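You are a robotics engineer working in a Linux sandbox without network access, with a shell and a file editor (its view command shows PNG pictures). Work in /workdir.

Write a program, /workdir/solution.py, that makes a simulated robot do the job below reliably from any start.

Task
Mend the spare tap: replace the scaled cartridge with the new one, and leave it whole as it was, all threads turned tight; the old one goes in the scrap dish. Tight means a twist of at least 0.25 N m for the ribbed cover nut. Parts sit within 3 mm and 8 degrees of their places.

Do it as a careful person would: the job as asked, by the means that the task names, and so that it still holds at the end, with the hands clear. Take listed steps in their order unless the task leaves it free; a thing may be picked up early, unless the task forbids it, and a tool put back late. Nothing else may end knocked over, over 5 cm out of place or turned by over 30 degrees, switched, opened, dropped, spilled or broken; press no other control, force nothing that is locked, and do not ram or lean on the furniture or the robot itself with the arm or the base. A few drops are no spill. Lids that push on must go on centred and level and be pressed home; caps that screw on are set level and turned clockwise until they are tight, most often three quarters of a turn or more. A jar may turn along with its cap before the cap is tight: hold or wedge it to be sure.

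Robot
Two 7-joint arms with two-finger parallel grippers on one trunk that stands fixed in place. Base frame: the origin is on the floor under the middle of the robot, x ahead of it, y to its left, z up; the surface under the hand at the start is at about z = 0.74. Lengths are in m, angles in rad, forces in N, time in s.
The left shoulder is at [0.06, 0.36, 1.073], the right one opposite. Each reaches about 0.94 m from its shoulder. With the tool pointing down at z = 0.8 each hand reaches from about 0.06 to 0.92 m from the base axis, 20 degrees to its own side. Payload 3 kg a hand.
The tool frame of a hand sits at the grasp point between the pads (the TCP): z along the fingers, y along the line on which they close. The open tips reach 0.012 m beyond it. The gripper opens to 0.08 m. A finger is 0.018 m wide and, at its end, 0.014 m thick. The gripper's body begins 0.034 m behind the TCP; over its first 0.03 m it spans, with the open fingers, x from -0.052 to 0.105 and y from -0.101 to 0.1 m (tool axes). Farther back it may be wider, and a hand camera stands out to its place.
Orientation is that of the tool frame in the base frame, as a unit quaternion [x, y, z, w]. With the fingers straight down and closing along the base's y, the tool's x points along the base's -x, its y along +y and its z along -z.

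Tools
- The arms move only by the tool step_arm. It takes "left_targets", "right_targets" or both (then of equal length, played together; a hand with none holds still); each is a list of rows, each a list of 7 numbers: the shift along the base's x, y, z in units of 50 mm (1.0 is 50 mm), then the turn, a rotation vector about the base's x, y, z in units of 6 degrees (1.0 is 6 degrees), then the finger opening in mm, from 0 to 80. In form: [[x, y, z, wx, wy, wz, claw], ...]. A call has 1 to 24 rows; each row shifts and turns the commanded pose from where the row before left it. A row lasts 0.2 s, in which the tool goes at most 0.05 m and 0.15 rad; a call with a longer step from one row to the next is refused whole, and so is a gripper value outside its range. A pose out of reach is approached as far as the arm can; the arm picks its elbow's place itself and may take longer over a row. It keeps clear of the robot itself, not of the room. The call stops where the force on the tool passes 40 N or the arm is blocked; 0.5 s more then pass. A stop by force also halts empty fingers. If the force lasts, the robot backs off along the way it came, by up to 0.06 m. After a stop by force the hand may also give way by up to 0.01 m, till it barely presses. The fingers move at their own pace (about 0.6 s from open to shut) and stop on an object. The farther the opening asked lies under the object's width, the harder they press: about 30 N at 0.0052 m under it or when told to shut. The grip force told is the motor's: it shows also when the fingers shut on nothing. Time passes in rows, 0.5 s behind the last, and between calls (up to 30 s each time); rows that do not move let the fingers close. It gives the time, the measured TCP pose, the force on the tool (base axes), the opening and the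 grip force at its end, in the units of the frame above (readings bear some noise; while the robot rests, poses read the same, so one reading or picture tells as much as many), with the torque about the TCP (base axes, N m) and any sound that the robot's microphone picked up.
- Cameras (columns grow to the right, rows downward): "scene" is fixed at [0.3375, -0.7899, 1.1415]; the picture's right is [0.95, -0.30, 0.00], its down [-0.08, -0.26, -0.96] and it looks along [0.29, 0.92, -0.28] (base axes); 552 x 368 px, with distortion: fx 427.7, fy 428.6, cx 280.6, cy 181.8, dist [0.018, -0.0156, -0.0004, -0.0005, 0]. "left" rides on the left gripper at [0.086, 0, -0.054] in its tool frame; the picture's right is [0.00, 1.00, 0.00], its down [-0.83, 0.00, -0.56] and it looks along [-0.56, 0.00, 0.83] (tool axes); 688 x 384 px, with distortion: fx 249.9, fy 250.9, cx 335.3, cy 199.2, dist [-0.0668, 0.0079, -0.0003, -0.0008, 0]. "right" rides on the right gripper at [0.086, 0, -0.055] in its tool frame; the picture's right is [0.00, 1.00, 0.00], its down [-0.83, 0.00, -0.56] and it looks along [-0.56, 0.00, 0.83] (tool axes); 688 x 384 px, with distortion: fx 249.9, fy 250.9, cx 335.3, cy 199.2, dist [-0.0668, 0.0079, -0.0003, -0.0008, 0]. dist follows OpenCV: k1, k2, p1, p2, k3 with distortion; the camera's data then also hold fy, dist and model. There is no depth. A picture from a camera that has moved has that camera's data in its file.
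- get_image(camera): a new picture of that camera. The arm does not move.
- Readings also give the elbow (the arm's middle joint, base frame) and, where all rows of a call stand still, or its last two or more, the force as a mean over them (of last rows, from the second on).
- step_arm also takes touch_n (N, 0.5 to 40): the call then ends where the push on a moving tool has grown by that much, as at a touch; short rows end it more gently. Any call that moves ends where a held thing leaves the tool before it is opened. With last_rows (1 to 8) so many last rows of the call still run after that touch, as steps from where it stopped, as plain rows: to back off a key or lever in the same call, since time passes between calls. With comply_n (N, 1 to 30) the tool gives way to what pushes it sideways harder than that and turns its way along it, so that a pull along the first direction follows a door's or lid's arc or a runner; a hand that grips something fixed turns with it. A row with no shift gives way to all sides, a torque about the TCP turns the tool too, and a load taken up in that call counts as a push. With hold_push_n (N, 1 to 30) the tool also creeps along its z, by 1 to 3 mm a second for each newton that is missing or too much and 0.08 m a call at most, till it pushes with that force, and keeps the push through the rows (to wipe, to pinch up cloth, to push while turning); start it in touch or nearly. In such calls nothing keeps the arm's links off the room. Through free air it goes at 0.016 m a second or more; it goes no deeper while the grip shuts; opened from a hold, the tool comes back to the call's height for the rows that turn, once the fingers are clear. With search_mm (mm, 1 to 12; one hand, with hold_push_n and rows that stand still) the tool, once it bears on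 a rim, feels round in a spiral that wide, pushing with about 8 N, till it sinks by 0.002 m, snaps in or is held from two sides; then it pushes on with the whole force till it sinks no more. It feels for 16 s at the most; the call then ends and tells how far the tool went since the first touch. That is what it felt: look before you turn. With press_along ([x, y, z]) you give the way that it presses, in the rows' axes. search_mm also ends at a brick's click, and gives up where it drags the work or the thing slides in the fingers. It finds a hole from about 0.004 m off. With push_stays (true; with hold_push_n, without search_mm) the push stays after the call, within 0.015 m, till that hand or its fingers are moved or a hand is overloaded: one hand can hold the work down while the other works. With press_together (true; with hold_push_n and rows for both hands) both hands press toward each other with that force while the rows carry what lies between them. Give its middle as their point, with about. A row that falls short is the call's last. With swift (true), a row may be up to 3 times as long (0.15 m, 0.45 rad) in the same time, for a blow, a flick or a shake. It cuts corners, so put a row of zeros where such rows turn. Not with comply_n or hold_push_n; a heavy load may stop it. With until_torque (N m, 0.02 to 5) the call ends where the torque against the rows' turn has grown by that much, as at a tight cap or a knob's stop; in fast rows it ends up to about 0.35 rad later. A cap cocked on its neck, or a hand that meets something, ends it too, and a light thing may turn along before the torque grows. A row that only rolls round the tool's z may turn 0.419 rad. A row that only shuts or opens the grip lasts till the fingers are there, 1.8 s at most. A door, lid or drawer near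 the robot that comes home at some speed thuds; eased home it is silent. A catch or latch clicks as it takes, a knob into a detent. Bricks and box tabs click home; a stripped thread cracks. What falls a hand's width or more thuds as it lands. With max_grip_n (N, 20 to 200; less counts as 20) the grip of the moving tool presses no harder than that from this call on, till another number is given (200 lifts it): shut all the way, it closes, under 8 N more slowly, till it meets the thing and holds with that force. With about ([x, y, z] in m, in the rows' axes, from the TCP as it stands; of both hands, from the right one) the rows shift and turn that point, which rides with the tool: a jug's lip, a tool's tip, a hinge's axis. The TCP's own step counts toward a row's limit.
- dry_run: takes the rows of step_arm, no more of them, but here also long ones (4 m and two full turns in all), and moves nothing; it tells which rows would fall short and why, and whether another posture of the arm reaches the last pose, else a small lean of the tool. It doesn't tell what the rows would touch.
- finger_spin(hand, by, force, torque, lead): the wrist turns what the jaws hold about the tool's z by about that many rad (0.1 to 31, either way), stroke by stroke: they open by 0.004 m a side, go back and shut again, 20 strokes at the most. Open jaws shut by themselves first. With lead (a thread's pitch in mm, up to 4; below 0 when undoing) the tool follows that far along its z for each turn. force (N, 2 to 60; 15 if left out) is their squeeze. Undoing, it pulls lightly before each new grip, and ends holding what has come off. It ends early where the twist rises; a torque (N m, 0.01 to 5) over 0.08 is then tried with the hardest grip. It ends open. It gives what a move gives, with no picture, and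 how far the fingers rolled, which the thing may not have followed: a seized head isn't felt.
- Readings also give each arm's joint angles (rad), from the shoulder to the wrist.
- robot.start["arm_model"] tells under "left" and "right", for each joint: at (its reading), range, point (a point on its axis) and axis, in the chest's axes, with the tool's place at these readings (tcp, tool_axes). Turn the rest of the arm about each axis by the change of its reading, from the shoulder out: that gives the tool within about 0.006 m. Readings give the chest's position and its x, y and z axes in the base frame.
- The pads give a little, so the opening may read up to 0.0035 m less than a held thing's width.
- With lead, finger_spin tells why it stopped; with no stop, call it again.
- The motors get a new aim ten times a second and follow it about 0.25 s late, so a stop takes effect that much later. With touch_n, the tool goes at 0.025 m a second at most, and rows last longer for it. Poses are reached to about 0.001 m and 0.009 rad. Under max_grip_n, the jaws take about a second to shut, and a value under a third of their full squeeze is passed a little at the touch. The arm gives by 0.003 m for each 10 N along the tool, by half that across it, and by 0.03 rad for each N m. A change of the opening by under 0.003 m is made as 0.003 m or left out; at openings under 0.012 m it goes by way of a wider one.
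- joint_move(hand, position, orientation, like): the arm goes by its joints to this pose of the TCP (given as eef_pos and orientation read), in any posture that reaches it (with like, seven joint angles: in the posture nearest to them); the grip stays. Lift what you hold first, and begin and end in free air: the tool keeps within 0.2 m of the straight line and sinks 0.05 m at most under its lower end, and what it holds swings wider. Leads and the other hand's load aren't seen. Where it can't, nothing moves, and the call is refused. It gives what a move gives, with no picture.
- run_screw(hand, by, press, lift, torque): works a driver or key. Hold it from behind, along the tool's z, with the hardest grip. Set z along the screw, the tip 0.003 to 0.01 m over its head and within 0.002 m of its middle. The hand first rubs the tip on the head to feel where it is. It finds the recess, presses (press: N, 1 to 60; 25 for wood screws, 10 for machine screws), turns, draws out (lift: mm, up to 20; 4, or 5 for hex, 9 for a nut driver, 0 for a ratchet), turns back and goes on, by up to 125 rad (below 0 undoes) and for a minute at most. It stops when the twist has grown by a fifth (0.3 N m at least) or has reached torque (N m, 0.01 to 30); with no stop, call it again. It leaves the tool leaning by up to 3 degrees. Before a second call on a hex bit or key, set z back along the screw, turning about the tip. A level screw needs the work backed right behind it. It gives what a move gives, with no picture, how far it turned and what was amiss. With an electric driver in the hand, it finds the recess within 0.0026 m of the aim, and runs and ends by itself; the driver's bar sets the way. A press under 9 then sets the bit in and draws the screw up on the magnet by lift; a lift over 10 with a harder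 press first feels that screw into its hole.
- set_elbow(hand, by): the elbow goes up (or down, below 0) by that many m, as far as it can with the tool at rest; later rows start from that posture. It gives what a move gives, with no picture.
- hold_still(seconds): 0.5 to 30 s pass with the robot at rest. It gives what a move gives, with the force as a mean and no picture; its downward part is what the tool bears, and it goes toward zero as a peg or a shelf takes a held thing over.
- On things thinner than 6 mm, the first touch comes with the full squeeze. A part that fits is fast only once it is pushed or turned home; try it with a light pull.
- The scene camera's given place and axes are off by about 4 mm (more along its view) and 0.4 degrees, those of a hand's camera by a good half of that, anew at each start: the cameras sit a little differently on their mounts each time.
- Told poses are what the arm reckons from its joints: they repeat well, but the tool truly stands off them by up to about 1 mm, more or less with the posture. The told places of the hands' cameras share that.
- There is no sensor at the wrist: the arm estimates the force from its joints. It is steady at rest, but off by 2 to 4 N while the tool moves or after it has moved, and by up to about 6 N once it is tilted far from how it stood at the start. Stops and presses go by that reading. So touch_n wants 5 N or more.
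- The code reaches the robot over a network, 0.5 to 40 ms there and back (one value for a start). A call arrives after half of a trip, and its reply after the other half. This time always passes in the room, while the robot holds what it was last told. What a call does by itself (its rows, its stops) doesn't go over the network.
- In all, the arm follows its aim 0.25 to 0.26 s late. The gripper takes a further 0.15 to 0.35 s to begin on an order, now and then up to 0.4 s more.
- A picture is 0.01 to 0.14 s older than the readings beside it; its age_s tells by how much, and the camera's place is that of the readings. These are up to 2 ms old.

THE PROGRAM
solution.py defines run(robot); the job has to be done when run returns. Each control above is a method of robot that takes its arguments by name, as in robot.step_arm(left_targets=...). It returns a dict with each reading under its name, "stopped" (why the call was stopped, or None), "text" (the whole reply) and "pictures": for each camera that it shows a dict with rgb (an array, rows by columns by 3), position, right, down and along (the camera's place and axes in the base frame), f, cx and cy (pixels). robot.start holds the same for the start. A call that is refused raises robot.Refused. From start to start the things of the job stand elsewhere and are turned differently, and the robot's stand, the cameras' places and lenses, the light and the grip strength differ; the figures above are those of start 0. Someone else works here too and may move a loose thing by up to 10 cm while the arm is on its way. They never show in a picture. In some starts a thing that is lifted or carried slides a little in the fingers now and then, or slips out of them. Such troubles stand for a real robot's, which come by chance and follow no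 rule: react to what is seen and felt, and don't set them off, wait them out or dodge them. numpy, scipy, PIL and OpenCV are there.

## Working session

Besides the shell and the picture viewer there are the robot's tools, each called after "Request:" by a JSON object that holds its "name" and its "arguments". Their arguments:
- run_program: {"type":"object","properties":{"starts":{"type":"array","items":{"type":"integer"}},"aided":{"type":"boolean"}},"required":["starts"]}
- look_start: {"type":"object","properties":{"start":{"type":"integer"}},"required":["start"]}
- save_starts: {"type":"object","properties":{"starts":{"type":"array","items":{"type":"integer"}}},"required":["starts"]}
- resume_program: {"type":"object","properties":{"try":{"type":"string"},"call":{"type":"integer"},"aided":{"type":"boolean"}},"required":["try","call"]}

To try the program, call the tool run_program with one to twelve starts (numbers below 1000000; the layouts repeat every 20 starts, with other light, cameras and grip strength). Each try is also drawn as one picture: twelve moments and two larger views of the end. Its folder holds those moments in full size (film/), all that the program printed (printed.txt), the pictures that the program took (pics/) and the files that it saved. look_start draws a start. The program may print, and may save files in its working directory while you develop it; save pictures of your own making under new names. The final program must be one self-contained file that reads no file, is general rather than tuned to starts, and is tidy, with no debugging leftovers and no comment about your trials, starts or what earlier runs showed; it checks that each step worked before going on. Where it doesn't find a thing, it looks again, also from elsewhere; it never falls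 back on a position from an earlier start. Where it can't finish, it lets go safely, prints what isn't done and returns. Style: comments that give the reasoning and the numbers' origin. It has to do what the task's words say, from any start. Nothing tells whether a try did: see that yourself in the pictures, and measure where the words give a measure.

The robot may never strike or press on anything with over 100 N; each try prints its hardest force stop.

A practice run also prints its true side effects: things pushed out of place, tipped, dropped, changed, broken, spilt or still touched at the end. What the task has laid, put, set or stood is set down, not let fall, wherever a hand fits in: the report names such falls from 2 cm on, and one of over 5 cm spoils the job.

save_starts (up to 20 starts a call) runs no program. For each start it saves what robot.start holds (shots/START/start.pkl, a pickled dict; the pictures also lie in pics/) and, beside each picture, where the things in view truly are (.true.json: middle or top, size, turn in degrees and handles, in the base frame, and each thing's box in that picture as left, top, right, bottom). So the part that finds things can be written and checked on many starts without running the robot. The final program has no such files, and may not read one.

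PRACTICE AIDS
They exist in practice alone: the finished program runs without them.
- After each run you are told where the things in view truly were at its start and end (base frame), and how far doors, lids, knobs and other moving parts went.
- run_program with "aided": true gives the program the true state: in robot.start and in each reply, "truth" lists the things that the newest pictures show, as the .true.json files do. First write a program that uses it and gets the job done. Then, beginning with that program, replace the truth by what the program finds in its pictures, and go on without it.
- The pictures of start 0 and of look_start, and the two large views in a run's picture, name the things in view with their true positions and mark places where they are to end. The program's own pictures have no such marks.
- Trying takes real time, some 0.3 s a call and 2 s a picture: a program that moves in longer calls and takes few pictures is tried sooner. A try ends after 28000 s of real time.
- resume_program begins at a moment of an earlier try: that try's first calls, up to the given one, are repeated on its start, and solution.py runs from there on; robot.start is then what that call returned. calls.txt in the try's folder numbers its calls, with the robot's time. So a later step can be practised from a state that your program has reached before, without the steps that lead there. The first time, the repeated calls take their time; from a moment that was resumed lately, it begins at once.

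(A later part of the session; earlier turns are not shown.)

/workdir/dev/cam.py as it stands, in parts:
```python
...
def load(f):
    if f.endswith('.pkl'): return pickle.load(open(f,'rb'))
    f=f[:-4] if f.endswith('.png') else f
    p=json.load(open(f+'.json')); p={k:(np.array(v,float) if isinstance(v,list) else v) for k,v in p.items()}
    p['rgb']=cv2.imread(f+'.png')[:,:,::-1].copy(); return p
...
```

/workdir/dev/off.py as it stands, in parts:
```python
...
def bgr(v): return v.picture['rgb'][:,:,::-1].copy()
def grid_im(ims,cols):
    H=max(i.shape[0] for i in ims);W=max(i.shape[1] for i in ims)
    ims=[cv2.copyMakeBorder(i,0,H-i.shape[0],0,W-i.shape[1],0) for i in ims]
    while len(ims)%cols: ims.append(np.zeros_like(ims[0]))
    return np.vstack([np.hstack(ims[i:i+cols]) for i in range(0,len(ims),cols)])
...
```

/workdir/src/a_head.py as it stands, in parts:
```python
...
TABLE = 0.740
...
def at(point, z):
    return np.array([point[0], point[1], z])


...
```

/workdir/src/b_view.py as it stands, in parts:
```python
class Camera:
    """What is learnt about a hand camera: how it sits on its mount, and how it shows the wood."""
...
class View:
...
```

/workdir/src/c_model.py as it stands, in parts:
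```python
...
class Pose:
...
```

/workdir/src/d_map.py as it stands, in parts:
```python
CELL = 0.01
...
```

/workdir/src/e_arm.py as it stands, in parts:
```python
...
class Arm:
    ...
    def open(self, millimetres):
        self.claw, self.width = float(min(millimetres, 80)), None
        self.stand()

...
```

```bash
cd /workdir; cut -c1-260 runs/013_start41/log.txt
```

```text
   6 survey(0.0000)
  39  -> [V0,V1,V2,V3,..] 
  39 find_tap([V0,V1,V2,V3,..])
  39   candidates([V0,V1,V2,V3,..], scrap dish) -> [P([325.2 168.1 740. ] y143.8 l0.0 ag0.79 ex4386 [0.79]),P([321.  170.3 740. ] y136.3 l0.0 ag0.75 ex4153 [0.75]),P([ 435.8 -470.2  740. ] y37.3 l0.0 ag0.44 ex1337 [0.44]),P([ 425.4 -474.8  740. ] y45.7 l0.0 ag
  39   candidates([V0,V1,V2,V3,..], new cartridge) -> [P([567.4 171.5 740. ] y0.0 l0.0 ag0.43 ex700 [0.5, 0.78, 0.01]),P([538.6 476.  757.5] y-41.3 l90.0 ag-0.01 ex366 [0.58, 0.4, -1.0]),P([533.7 450.  757.5] y26.0 l90.0 ag-0.02 ex279 [0.5, 0.44, -1.0]),P([479
  67  -> True 
  67 take_handle_off()
  77   lower([468.1  73.7 888.    0.3   0. ], 8.0000) -> False @[467.6  73.9 888.1   0.1   0.1] F[-0.5, 2.1, 0.3] T0.24 op65.9 g0.1
  82   grip(0.0440) -> True @[467.8  74.  888.2   0.1   0.1] F[-0.2, 1.4, 1.8] T0.25 op43.5 g37.7
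  84     << heard: pop
  84   set_down([[0.0733,[340. -50. 743.]],[0.0692,[450. 250. 743.]],[0.0667,[410. 280. 743.]],[0.0659,[330.  10. 743.]],..], 0.7400, 0.1147)
  90         << stopped stopped in row 7 (left hand): the force on the tool changed by as much as was asked; the commanded pose now li [0.3549, -0.0526, 0.7591]
  90     lower([354.5 -52.6 751.3 -10.7   0.1]) -> True @[354.9 -52.6 759.1 -10.6   0. ] F[0.2, 3.0, -1.5] T0.22 op43.5 g37.8
  93    -> True 
  93  -> True 
  93 take_nut_off()
  99         << stopped stopped in row 14 (left hand): the force on the tool changed by as much as was asked; the commanded pose now l [0.4683, 0.0729, 0.8784]
  99     lower([468.1  73.7 870.    0.3   0. ], 6.0000) -> True @[468.3  72.9 878.4   0.2   0. ] F[-0.1, 1.2, 0.9] T0.19 op29.6 g0.1
 100   feel_top(0.8660, 30) -> 0.8664 
 110     lower([ 468.1   73.7  862.  -179.7    0. ], 8.0000) -> False @[ 468.4   73.   861.4 -179.5   -0.3] F[-2.2, 1.3, -0.9] T0.24 op65.6 g0.0
 113     grip(0.0510) -> True @[ 468.    74.1  862.  -179.9    0.1] F[-2.5, 3.0, 2.2] T0.07 op50.6 g37.7
 121     grip(0.0510) -> True @[467.8  73.8 862.4 -89.4   0.3] F[-1.5, 0.3, 0.1] T0.22 op50.6 g38.1
 129     grip(0.0510) -> True @[468.5  73.8 862.8   0.2   0.1] F[0.6, 0.3, 0.5] T0.26 op50.6 g38.1
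 130   centre_on_nut() -> None 
 138   grip(0.0510) -> True @[ 468.1   73.9  862.4 -180.1    0.3] F[0.9, 2.4, 0.5] T0.0 op50.6 g38.2
 157   grip(0.0510) -> True @[ 467.8   73.9  863.1 -180.     0.3] F[1.5, -0.5, 0.2] T0.14 op50.7 g37.9
 174   grip(0.0510) -> True @[ 467.6   73.9  864.4 -180.3    0. ] F[2.8, -1.4, 2.2] T0.06 op50.9 g38.1
 192   grip(0.0510) -> True @[ 467.5   74.1  865.7 -179.9    0.3] F[-0.6, -3.1, 1.2] T0.21 op51.0 g37.8
 209   grip(0.0510) -> True @[ 467.5   73.8  866.1 -180.    -0.2] F[0.4, 1.2, 0.4] T0.19 op51.2 g38.2
 230   grip(0.0510) -> True @[ 467.9   73.9  868.1 -180.2   -0.2] F[-1.1, 1.6, -0.1] T0.2 op51.2 g38.4
 240   set_down([[0.0689,[450. 250. 743.]],[0.0668,[410. 280. 743.]],[0.0640,[490. 250. 743.]],[0.0622,[380. 310. 743.]],..], 0.7400, -0.2256)
 247         << stopped stopped in row 7 (left hand): the force on the tool changed by as much as was asked; the commanded pose now li [0.4493, 0.2504, 0.765]
 247     lower([450.  250.  757.1  14.2  -0.2]) -> True @[449.3 250.4 765.   14.4  -0.2] F[-0.6, 0.7, 1.0] T0.13 op51.2 g38.0
 249    -> True 
 249  -> True 
 249 scrap_old()
 256         << stopped stopped in row 14 (left hand): the force on the tool changed by as much as was asked; the commanded pose now l [0.4681, 0.0738, 0.9063]
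 256     lower([467.8  73.9 897.5   0.3   0. ], 6.0000) -> True @[468.1  73.8 906.3   0.3  -0.1] F[-0.9, 1.7, 0.8] T0.13 op0.0 g29.5
 256   feel_top(0.8935) -> 0.8943 
 256   find(scrap dish)
 256     inspect(scrap dish, [325.2 168.1 751. ])
 262       candidates([V13,V14], scrap dish) -> [P([322.1 171.  740. ] y142.6 l0.0 ag0.97 ex8124 [0.97]),P([325.  174.8 740. ] y-36.7 l0.0 ag0.96 ex8100 [0.96])] 
 262      -> P([323.5 173.  740. ] y142.4 l0.0 ag0.99 ex8316 [0.99]) T[0.324, 0.173, 0.751] y-37.0 t0 z[0.74, 0.762] @V14
 262    -> P([323.5 173.  740. ] y142.4 l0.0 ag0.99 ex8316 [0.99]) T[0.324, 0.173, 0.751] y-37.0 t0 z[0.74, 0.762] @V14
 262   plan_pick(scaled cartridge, P([467.8  73.9 824.5] y-179.7 l0.0)) -> [0.0838,left,[[467.8  73.9 957.5 -89.7   0. ],[467.8  73.9 887.5 -89.7   0. ]],31.0000] 
 262   pick(scaled cartridge, P([467.8  73.9 824.5] y-179.7 l0.0), [0.0838,left,[[467.8  73.9 957.5 -89.7   0. ],[467.8  73.9 887.5 -89.7   0. ]],31.0000])
 270     lower([467.8  73.9 887.5 -89.7   0. ], 8.0000) -> False @[467.9  73.4 887.6 -89.7   0. ] F[-0.5, 1.8, -0.6] T0.04 op31.0 g0.0
 272     grip(0.0090) -> True @[468.3  73.1 888.9 -89.7  -0.1] F[0.3, 1.8, 3.7] T0.08 op8.3 g38.0
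 272    -> True 
 273   set_down([[-0.0074,[347.7 168.3 740. ]],[-0.0066,[341.  159.6 740. ]],[-0.0074,[334.2 150.9 740. ]],[-0.0033,[330.2 181.7 740. ]],..], 0.7440, 0.0000)
 279         << stopped stopped in row 7 (left hand): the force on the tool changed by as much as was asked; the commanded pose now li [0.3238, 0.1724, 0.8117]
 279     lower([323.3 172.1 800.5 -95.4   0. ]) -> True @[323.8 172.4 811.7 -95.3   0. ] F[0.3, 1.4, 1.0] T0.29 op8.2 g38.2
 282    -> True 
 282  -> True 
 282 seat_new()
 282   fetch(new cartridge)
 282     find(new cartridge)
 282       inspect(new cartridge, [567.4 171.5 765. ])
 288         candidates([V15,V16], new cartridge) -> [P([567.  171.7 740. ] y0.0 l0.0 ag0.69 ex926 [0.74, 0.82, 0.5]),P([567.  171.8 740. ] y0.0 l0.0 ag0.69 ex927 [0.74, 0.82, 0.5])] 
 288        -> P([567.  171.6 740. ] y176.0 l0.0 ag0.68 ex930 [0.74, 0.83, 0.48]) T[0.566, 0.173, 0.774] y-93.0 t0 z[0.74, 0.809] @V16
 288      -> P([567.  171.6 740. ] y176.0 l0.0 ag0.68 ex930 [0.74, 0.83, 0.48]) T[0.566, 0.173, 0.774] y-93.0 t0 z[0.74, 0.809] @V16
 288     plan_pick(new cartridge, P([567.  171.6 740. ] y176.0 l0.0 ag0.68 ex930 [0.74, 0.83, 0.48])) -> [0.0838,left,[[567.  171.6 873.   -4.    0. ],[567.  171.6 803.   -4.    0. ]],31.0000] 
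 288     pick(new cartridge, P([567.  171.6 740. ] y176.0 l0.0 ag0.68 ex930 [0.74, 0.83, 0.48]), [0.0838,left,[[567.  171.6 873.   -4.    0. ],[567.  171.6 803.   -4.    0. ]],31.0000])
 296       lower([567.  171.6 803.   -4.    0. ], 8.0000) -> False @[566.9 172.2 802.4  -4.    0. ] F[-1.6, 1.5, 1.1] T0.12 op31.2 g0.1
 300       grip(0.0090) -> True @[567.3 172.1 803.5  -4.    0.1] F[-0.5, 2.1, 3.9] T0.1 op8.3 g37.9
 300      -> True 
 300     in_hand() -> P([-1.1  0.1 62.9] y0.0 l176.6) T[0.566, 0.172, 0.774] y-94.0 t0 z[0.74, 0.809] @V18 hand [567.3 172.1 803.5  -4.    0.1] grasp P([ 0.1  0.  63.5] y0.0 l179.9)
 301    -> True 
 305   in_hand() -> P([ 3.1  0.1 64.5] y0.0 l175.3) T[0.467, 0.074, 0.901] y-89.0 t0 z[0.867, 0.936] @V19 hand [468.3  74.  930.5   0.3   0.2] grasp P([ 0.1  0.  63.5] y0.0 l179.9)
 309       << stopped stopped in row 11 (left hand): the force on the tool changed by as much as was asked; the commanded pose now l [0.4684, 0.074, 0.8886]
 309   lower([468.   74.  882.    0.3   0.1], 8.0000) -> True @[468.4  74.  888.6   0.3   0.1] F[-0.2, 1.7, 1.0] T0.23 op8.3 g37.9
 317         << stopped stopped in row 14 (left hand): the force on the tool changed by as much as was asked; the commanded pose now l [0.4693, 0.0735, 0.9061]
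 317     lower([467.8  73.9 898.3   0.3   0. ], 12) -> True @[469.3  73.5 906.1  -0.1   0.1] F[-0.8, 1.8, 2.7] T0.23 op0.0 g27.1
 318   feel_top(0.8943) -> 0.8941 
 318  -> True 
 318 screw_nut_on()
 318   fetch(cover nut)
 318     find(cover nut)
 318       inspect(cover nut, [449.3 250.4 754.5])
 324         candidates([V20,V21], cover nut) -> [P([449.5 249.2 740. ] y0.0 l0.0 ag0.69 ex1451 [0.38, 0.99]),P([449.4 249.2 740. ] y0.0 l0.0 ag0.69 ex1451 [0.38, 0.99])] 
 324        -> P([449.4 249.3 740. ] y0.0 l0.0 ag0.69 ex1453 [0.38, 0.99]) T[0.449, 0.25, 0.754] y26.0 t0 z[0.74, 0.769] @V21
 324      -> P([449.4 249.3 740. ] y0.0 l0.0 ag0.69 ex1453 [0.38, 0.99]) T[0.449, 0.25, 0.754] y26.0 t0 z[0.74, 0.769] @V21
 324     plan_pick(cover nut, P([449.4 249.3 740. ] y0.0 l0.0 ag0.69 ex1453 [0.38, 0.99])) -> [0.0808,left,[[449.4 249.3 835.  -75.    0. ],[449.4 249.3 765.  -75.    0. ]],73.0000] 
 324     pick(cover nut, P([449.4 249.3 740. ] y0.0 l0.0 ag0.69 ex1453 [0.38, 0.99]), [0.0808,left,[[449.4 249.3 835.  -75.    0. ],[449.4 249.3 765.  -75.    0. ]],73.0000])
 335       lower([449.4 249.3 765.  -75.    0. ], 8.0000) -> False @[449.2 249.4 765.2 -75.2   0.1] F[-0.4, 1.2, 2.0] T0.27 op73.3 g0.1
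 338       grip(0.0510) -> True @[449.  249.2 764.2 -75.2   0.3] F[0.4, 0.8, 0.0] T0.22 op51.2 g37.5
 338      -> True 
 338     in_hand() -> P([-1.4  0.2 23.8] y104.8 l176.5) T[0.449, 0.25, 0.755] y26.0 t0 z[0.74, 0.769] @V23 hand [449.  249.2 764.2 -75.2   0.3] grasp P([-0.1  0.  24.2] y104.8 l179.7)
 339    -> True 
 344   in_hand() -> P([-3.8 -0.2 22.4] y104.2 l163.6) T[0.467, 0.073, 0.922] y121.0 t1 z[0.907, 0.937] @V24 hand [467.7  72.7 931.4  19.8  -0.2] grasp P([-0.1  0.  24.2] y104.8 l179.7)
 348       << stopped stopped in row 11 (left hand): the force on the tool changed by as much as was asked; the commanded pose now l [0.4683, 0.074, 0.8673]
 348   lower([467.8  73.9 860.   20.    0. ], 6.0000) -> True @[468.3  74.  867.3  19.9   0. ] F[0.0, 2.1, 2.9] T0.31 op51.2 g37.5
 364   grip(0.0510) -> True @[468.   73.8 866.3  19.3   0.2] F[-1.1, 2.3, 0.9] T0.1 op51.2 g38.5
 382   grip(0.0510) -> True @[467.5  73.7 864.9  20.1   0.2] F[-1.2, -3.1, 0.8] T0.25 op51.0 g37.6
 432     << fingers rolled: 12.13
 432     << stopped the twist at the wrist rose to the torque asked for [0.4677, 0.0737, 0.8612]
 442         << stopped stopped in row 14 (left hand): the force on the tool changed by as much as was asked; the commanded pose now l [0.4676, 0.0742, 0.8783]
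 442     lower([467.8  73.9 870.4   0.3   0. ], 6.0000) -> True @[467.6  74.2 878.3   0.7   0.1] F[-0.7, 1.1, 0.8] T0.19 op30.1 g0.0
 443   feel_top(0.8664, 30) -> 0.8663 
 443  -> True 
 443 press_handle_on()
 443   fetch(handle)
 443     find(handle)
 443       inspect(handle, [340.4 -50.1 763.9])
 449         candidates([V25,V26], handle) -> [P([355.8 -53.9 740. ] y168.2 l0.0 ag0.85 ex2737 [0.85]),P([355.8 -53.8 740. ] y168.1 l0.0 ag0.85 ex2745 [0.85]),P([270.6 -42.3 740. ] y-5.0 l0.0 ag0.54 ex1774 [0.54]),P([221.7 -59.2 740. ] y-78.0 l0.0 ag0.54 ex105
 449        -> P([355.1 -53.4 740. ] y168.0 l0.0 ag0.85 ex2753 [0.85]) T[0.316, -0.045, 0.763] y-101.0 t0 z[0.74, 0.786] @V26
 449      -> P([355.1 -53.4 740. ] y168.0 l0.0 ag0.85 ex2753 [0.85]) T[0.316, -0.045, 0.763] y-101.0 t0 z[0.74, 0.786] @V26
 449     plan_pick(handle, P([355.1 -53.4 740. ] y168.0 l0.0 ag0.85 ex2753 [0.85])) -> [0.0748,left,[[355.1 -53.4 829.  -12.    0. ],[355.1 -53.4 759.  -12.    0. ]],66.0000] 
 449     pick(handle, P([355.1 -53.4 740. ] y168.0 l0.0 ag0.85 ex2753 [0.85]), [0.0748,left,[[355.1 -53.4 829.  -12.    0. ],[355.1 -53.4 759.  -12.    0. ]],66.0000])
 458       lower([355.1 -53.4 759.  -12.    0. ], 8.0000) -> False @[356.5 -53.9 758.7 -11.9   0.2] F[-0.9, 1.6, 0.8] T0.18 op66.1 g0.1
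 462       grip(0.0440) -> True @[355.3 -53.4 759.3 -12.4   0.2] F[0.0, 1.0, 0.9] T0.17 op43.7 g37.7
 462      -> True 
 462     in_hand() -> P([-2.4  0.2 18.3] y-1.8 l177.1) T[0.316, -0.046, 0.763] y-101.0 t0 z[0.74, 0.786] @V28 hand [355.3 -53.4 759.3 -12.4   0.2] grasp P([ 0.2  0.  19.3] y-0.4 l179.7)
 463    -> True 
 466   in_hand() -> P([-2.3 -0.  16.7] y-1.6 l177.1) T[0.428, 0.074, 0.929] y-89.0 t0 z[0.906, 0.952] @V29 hand [468.3  74.3 925.   -0.1   0.2] grasp P([ 0.2  0.  19.3] y-0.4 l179.7)
 472       << stopped stopped in row 10 (left hand): the force on the tool changed by as much as was asked; the commanded pose now l [0.4682, 0.074, 0.8894]
 472   lower([468.   74.  880.3  -0.1   0.2], 12.0000) -> True @[468.2  74.  889.4  -0.6  -0.1] F[-1.1, 1.4, 4.7] T0.27 op43.7 g37.8
 480         << heard: snap
 480         << stopped stopped in row 14 (left hand): the force on the tool changed by as much as was asked; the commanded pose now l [0.4686, 0.073, 0.9164]
 480     lower([467.8  73.9 907.6   0.3   0. ], 25) -> True @[468.6  73.  916.4   0.5   0.1] F[-0.3, 2.8, 0.9] T0.27 op0.0 g26.0
 481   feel_top(0.9036) -> 0.9044 
 481  -> True 
 485 END tap P([467.8  73.9 740. ] y-179.7 l0.0) left mount [-0.0006 -0.0009  0.0001  0.0007 -0.0022 -0.0008] pics 30 real 479 cpu 20
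```

View /workdir/runs/013_start41/film.png

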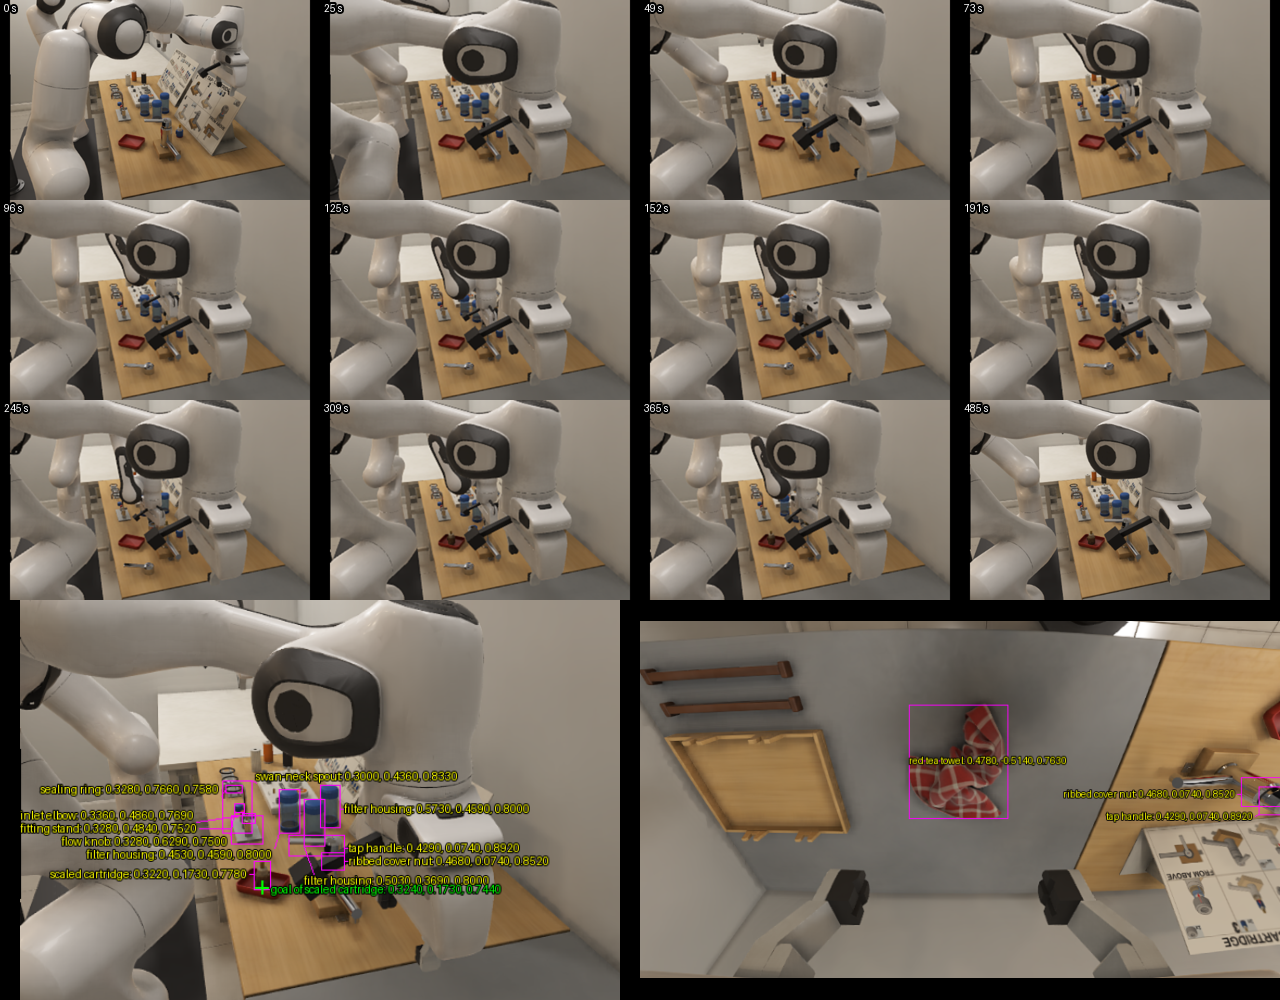

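```bash
cd /workdir; python - <<'E'
import pickle,numpy as np
print([tuple(np.round(pickle.load(open(f'shots/{s}/start.pkl','rb'))['pictures']['scene']['position'],2).tolist()) for s in range(20)])
E
cat >> dev/off.py <<'E'
def RV(run,n):
    d=pickle.load(open(f'{run}/V{n:03d}.pkl','rb')); p=d['p']; p['rgb']=cv2.imread(f'{run}/V{n:03d}.png')[:,:,::-1].copy()
    c=Camera(); c.mount=d['mount']; c.wood=d['wood']
    v=View(p,c,Pose(*d['hand']),d['opening'],d['holding']); v.d=d; v.truth=d['truth']; v.side=d['side']; v.name=f'{run}/{n}'
    return v
def R_(s): return sorted(glob.glob(f'/workdir/runs/*_start{s}'))[-1]
def mapim(run):
    P,B=pickle.load(open(run+'/map.pkl','rb'))
    H=np.zeros((90,120)); ij=lambda P:(np.round((P[:,0]-0.1)/CELL).astype(int),np.round((P[:,1]+0.6)/CELL).astype(int))
    H[ij(B)]=0.02; np.maximum.at(H,ij(P),P[:,2]-TABLE+0.03)
    return cv2.resize(cv2.applyColorMap(np.uint8(np.clip(H/0.33,0,1)*255),cv2.COLORMAP_TURBO),None,fx=5,fy=5,interpolation=0)
E
cat > dev/t9.py <<'E'
from off import *
r=R_(41)
ims=[cv2.resize(bgr(RV(r,n)),None,fx=0.87,fy=0.87) for n in (0,1,2,3,4,5,6,7)]+[mapim(r)[60:394]]
cv2.imwrite('v/a.png',grid_im(ims,3))
E
python dev/t9.py
```

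```text
[(0.34, -0.79, 1.14), (0.09, 0.85, 1.27), (0.13, -0.72, 1.33), (0.01, -1.07, 1.45), (-0.04, -0.8, 1.2), (0.02, -0.65, 1.27), (0.36, -0.78, 1.17), (0.04, -1.19, 1.29), (0.16, -0.77, 1.15), (0.3, -0.71, 1.27), (0.04, -1.0, 1.42), (0.21, -0.7, 1.1), (0.07, -0.7, 1.28), (0.36, -0.77, 1.27), (0.36, -0.91, 1.29), (-0.25, -0.99, 1.16), (0.06, 0.78, 1.18), (0.3, 0.69, 1.17), (0.34, -0.74, 1.26), (0.02, -0.76, 1.14)]
```

View /workdir/v/a.png

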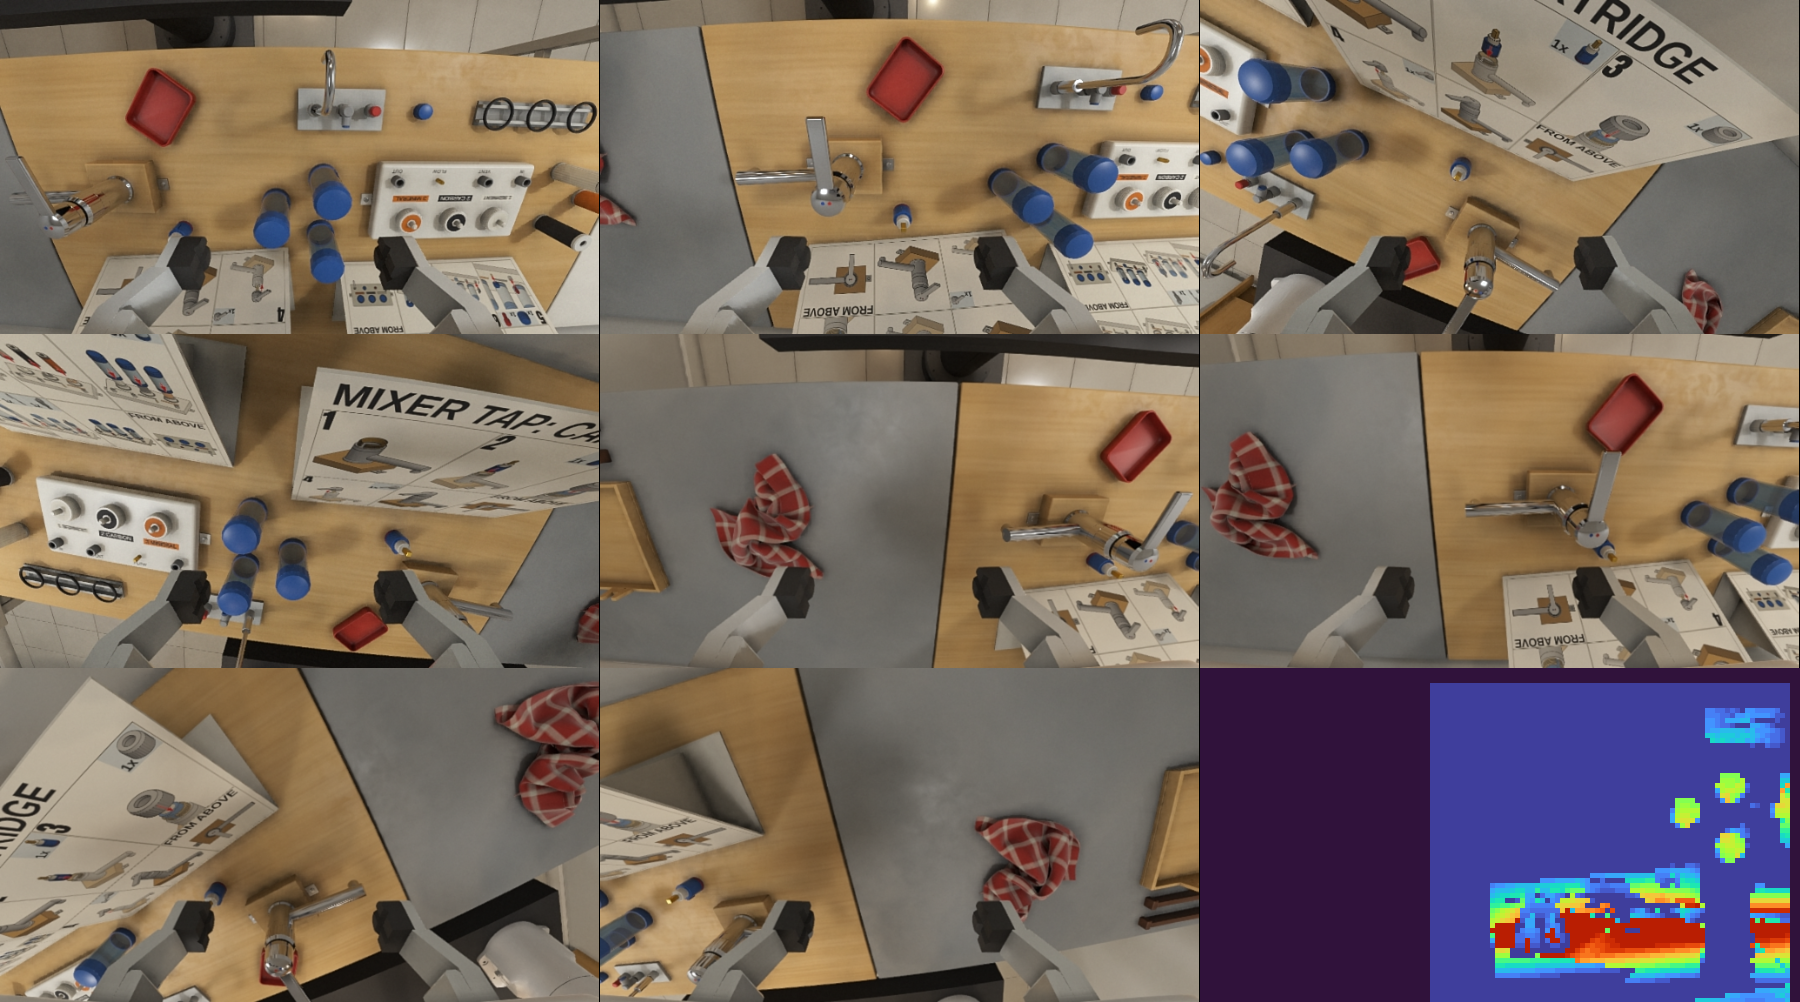

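```bash
cd /workdir && wc -l src/*.py dev/debug.py && cat src/a_head.py src/b_view.py
```

```text
   46 src/a_head.py
  157 src/b_view.py
  214 src/c_model.py
   55 src/d_map.py
  164 src/e_arm.py
  272 src/f_bench.py
  216 src/g_job.py
   75 dev/debug.py
 1199 total
import functools
import itertools

import cv2
import numpy as np
from scipy import ndimage
from scipy.optimize import least_squares
from scipy.spatial import cKDTree
from scipy.spatial.transform import Rotation

TABLE = 0.740
UP = np.array([0.0, 0.0, 1.0])
DOWN = np.diag([-1.0, 1.0, -1.0])
CAMERA = np.array([0.086, 0.0, -0.054])
COLOURS = ('wood', 'blue', 'red', 'pale', 'chrome', 'dull', 'brass', 'brown', 'beige')
DOT_GAP = 0.008
DOTS_Z = 0.9036


def rot(axis, degrees):
    """Rotation matrix (or a stack of them) about x, y or z."""
    angle = np.radians(np.asarray(degrees, float))
    vector = angle[..., None] * np.eye(3)['xyz'.index(axis)]
    return Rotation.from_rotvec(vector).as_matrix()


def heading(vector):
    return float(np.degrees(np.arctan2(vector[1], vector[0])))


def flat(degrees):
    """Level unit vector with this heading."""
    return np.array([np.cos(np.radians(degrees)), np.sin(np.radians(degrees)), 0.0])


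def wrap(degrees, period=360.0):
    return (degrees + period / 2) % period - period / 2


def at(point, z):
    return np.array([point[0], point[1], z])


def ramp(value, low, high):
    return np.clip((value - low) / (high - low), 0, 1)


class Camera:
    """What is learnt about a hand camera: how it sits on its mount, and how it shows the wood."""

    def __init__(self):
        self.mount = np.zeros(6)
        self.wood = None


class View:
    def __init__(self, picture, camera, hand, opening, holding=False):
        self.picture, self.camera = picture, camera
        self.hand, self.holding = hand, holding
        log = np.log(cv2.GaussianBlur(picture['rgb'].astype(np.float32), (0, 0), 0.6) + 4)
        chroma = np.dstack([log[..., 0] - log[..., 1], log[..., 2] - log[..., 1], log.mean(2)])
        if camera.wood is None:
            camera.wood = wood_colour(chroma)
        self.a, self.b, self.light = np.moveaxis(chroma - camera.wood, 2, 0)
        self.clear = np.ones(self.a.shape, np.uint8)
        self.clear[-10:] = 0
        for side in (-1, 1):
            gap = opening / 2
            corners = [(x, side * (gap + y), z) for x in (-0.0105, 0.0105)
                       for y, z in ((0, 0.013), (0.016, 0.013), (0, -0.012), (0.006, -0.03), (0.04, -0.036))]
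            outline = self.project(hand @ corners)[0]
            cv2.fillConvexPoly(self.clear, cv2.convexHull(outline.astype(np.int32)), 0)

    def evidence(self):
        """For each of COLOURS: +1 where the picture shows it, -1 where it speaks against it."""
        a, b = self.a, self.b
        wood = (1 - ramp(abs(b), 0.10, 0.24)) * (1 - ramp(abs(a), 0.10, 0.25))
        blue, red = ramp(b - a, 0.65, 1.15), ramp(a, 0.28, 0.55)
        pale = ramp(b, 0.08, 0.28) * (1 - blue) * (1 - red)
        size = int(0.06 * self.picture['f'] / max(self.place()[0][2] - TABLE, 0.1)) | 1
        wide = cv2.morphologyEx(np.maximum(pale, blue), cv2.MORPH_OPEN, np.ones((size, size), np.uint8))
        wide *= not self.holding
        dark = cv2.morphologyEx(self.light, cv2.MORPH_BLACKHAT, np.ones((size, size), np.uint8))
        brass = ramp(-b, 0.10, 0.28)
        brown = ramp(a + 0.25 * dark, 0.15, 0.32) * (1 - ramp(a, 0.4, 0.6)) * (1 - pale)
        beige = ramp(b, 0.04, 0.14) * (1 - blue) * (1 - red)
        layers = dict(wood=2 * wood - 1, blue=blue - wood - 0.3 * red, red=red - wood, pale=2 * pale - 1,
                      chrome=np.minimum(2 * pale - 1, 1 - wide), brass=2 * brass - 1, brown=2 * brown - 1,
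                      beige=np.minimum(2 * beige - 1, 1 - wide), dull=np.minimum(2 * pale - 1, 1 - wide))
        return np.array([layers[name] * self.clear for name in COLOURS], np.float32)

    def shows(self, colour):
        return self.evidence[COLOURS.index(colour)]

    def place(self, mount=None):
        mount = self.camera.mount if mount is None else mount
        p = self.picture
        axes = np.array([p['right'], p['down'], p['along']])
        return np.array(p['position']) + mount[:3] @ axes, Rotation.from_rotvec(mount[3:]).as_matrix() @ axes

    def project(self, points, mount=None):
        """Pixels of base-frame points, and which of them fall inside the picture."""
        p = self.picture
        origin, axes = self.place(mount)
        local = (points - origin) @ axes.T
        depth = np.maximum(local[..., 2], 1e-3)
        x, y = local[..., 0] / depth, local[..., 1] / depth
        k1, k2, p1, p2, k3 = p['dist']
        r2 = np.minimum(x * x + y * y, 5.0)
        gain = 1 + r2 * (k1 + r2 * (k2 + r2 * k3))
        u = p['cx'] + p['f'] * (x * gain + 2 * p1 * x * y + p2 * (r2 + 2 * x * x))
        v = p['cy'] + p['fy'] * (y * gain + 2 * p2 * x * y + p1 * (r2 + 2 * y * y))
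        rows, columns = self.a.shape
        inside = (r2 < 5.0) & (u >= 0) & (v >= 0) & (u < columns - 1) & (v < rows - 1)
        return np.stack([u, v], -1), inside

    def sample(self, image, points):
        """Values of an image at a 2-d array of points, and whether the camera sees them past the fingers."""
        pixels, inside = self.project(points)
        pixels = np.where(inside[..., None], pixels, -5).astype(np.float32)
        seen = cv2.remap(self.clear, pixels, None, cv2.INTER_NEAREST) > 0
        return cv2.remap(image, pixels, None, cv2.INTER_LINEAR), seen


def wood_colour(chroma):
    """The commonest yellowish-brown colour in a picture of the bench."""
    colours = chroma[::4, ::4].reshape(-1, 3)
    wood = np.median(colours[(colours[:, 1] < -0.25) & (colours[:, 0] > 0) & (colours[:, 0] < 0.7)], 0)
    for _ in range(5):
        wood = np.median(colours[np.hypot(*(colours - wood)[:, :2].T) < 0.12], 0)
    return wood


def level_grid(centre, reach, step):
    ticks = np.arange(-reach, reach + step / 2, step)
    x, y = np.meshgrid(ticks, ticks, indexing='ij')
    return centre + np.dstack([x, y, 0 * x])


def dot_pairs(view, centre, reach, count=1):
    """Red and blue dots side by side in the level plane through centre: [(strength, red, blue)]."""
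    step = 0.001 if reach > 0.06 else 0.0004
    grid = level_grid(centre, reach, step)
    colour, seen = view.sample(np.dstack([view.a, view.b]), grid)

    def blur(image, size):
        return cv2.GaussianBlur(image, (0, 0), size / step)

    def shifted(image, offset):
        return cv2.warpAffine(image, np.float32([[1, 0, -offset[1] / step], [0, 1, -offset[0] / step]]),
                              image.shape[::-1])

    a, b = blur(colour[..., 0], 0.0008), blur(colour[..., 1], 0.0008)
    disc = cv2.getStructuringElement(cv2.MORPH_ELLIPSE, (int(0.010 / step) | 1,) * 2)
    red = cv2.morphologyEx(a + 0.4 * b, cv2.MORPH_TOPHAT, disc) * seen
    blue = cv2.morphologyEx(b + 0.2 * a, cv2.MORPH_TOPHAT, disc) * seen
    grey = blur(((b > 0.15) & (b < 0.8) & (a < 0.05)).astype(np.float32), 0.008)
    offsets = [flat(angle) * DOT_GAP / 2 for angle in range(0, 360, 15)]
    scores = np.array([np.minimum(shifted(red - blue, o), shifted(blue - red, -o)) for o in offsets])
    best = scores.max(0) * ramp(grey, 0.3, 0.6)
    pairs = []
    for _ in range(count):
        cell = np.unravel_index(best.argmax(), best.shape)
        if best[cell] < 0.06:
            break
        dots = []
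        for image, sign in ((red, 1), (blue, -1)):
            dot = grid[cell] + sign * offsets[scores[:, cell[0], cell[1]].argmax()]
            for _ in range(3):
                near = np.linalg.norm(grid - dot, axis=2) < 0.0037
                weight = np.maximum(image[near] - 0.4 * image[near].max(), 1e-9)
                dot = weight @ grid[near] / weight.sum()
            dots.append(dot)
        pairs.append((float(best[cell]), *dots))
        best[np.linalg.norm(grid - grid[cell], axis=2) < 0.015] = 0
    return pairs


def sightings(views, near):
    """The pixels of the two dots in each view that shows them near this point."""
    found = [(view, dot_pairs(view, near, 0.02)) for view in views]
    return [(view, view.project(np.array(pairs[0][1:]))[0]) for view, pairs in found if pairs]


def solve_dots(seen, near, camera=None):
    """The dots' middle, the lever's heading and the misfit (pixels). With camera, its mount is solved for as well."""
    first = dot_pairs(seen[0][0], near, 0.02)[0]

    def misfit(x):
        half = flat(x[3] - 90) * DOT_GAP / 2
        mount = x[4:] if camera else None
        off = [(view.project(np.array([x[:3] + half, x[:3] - half]), mount)[0] - pixels).ravel() / 0.5
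               for view, pixels in seen]
        trust = [x[4:7] / 0.0025, x[7:] / 0.005, [(x[2] - near[2]) / 0.0005]] if camera else [[(x[2] - near[2]) / 0.01]]
        return np.concatenate(off + trust)

    extra = 6 if camera else 0
    start = np.r_[(first[1] + first[2]) / 2, heading(first[1] - first[2]) + 90, np.zeros(extra)]
    result = least_squares(misfit, start, loss='soft_l1', x_scale=np.r_[[1e-3] * 3, 1, [2e-3] * extra])
    if camera:
        camera.mount = result.x[4:]
    return result.x[:3], result.x[3], float(np.median(abs(result.fun[:4 * len(seen)]))) * 0.5
```

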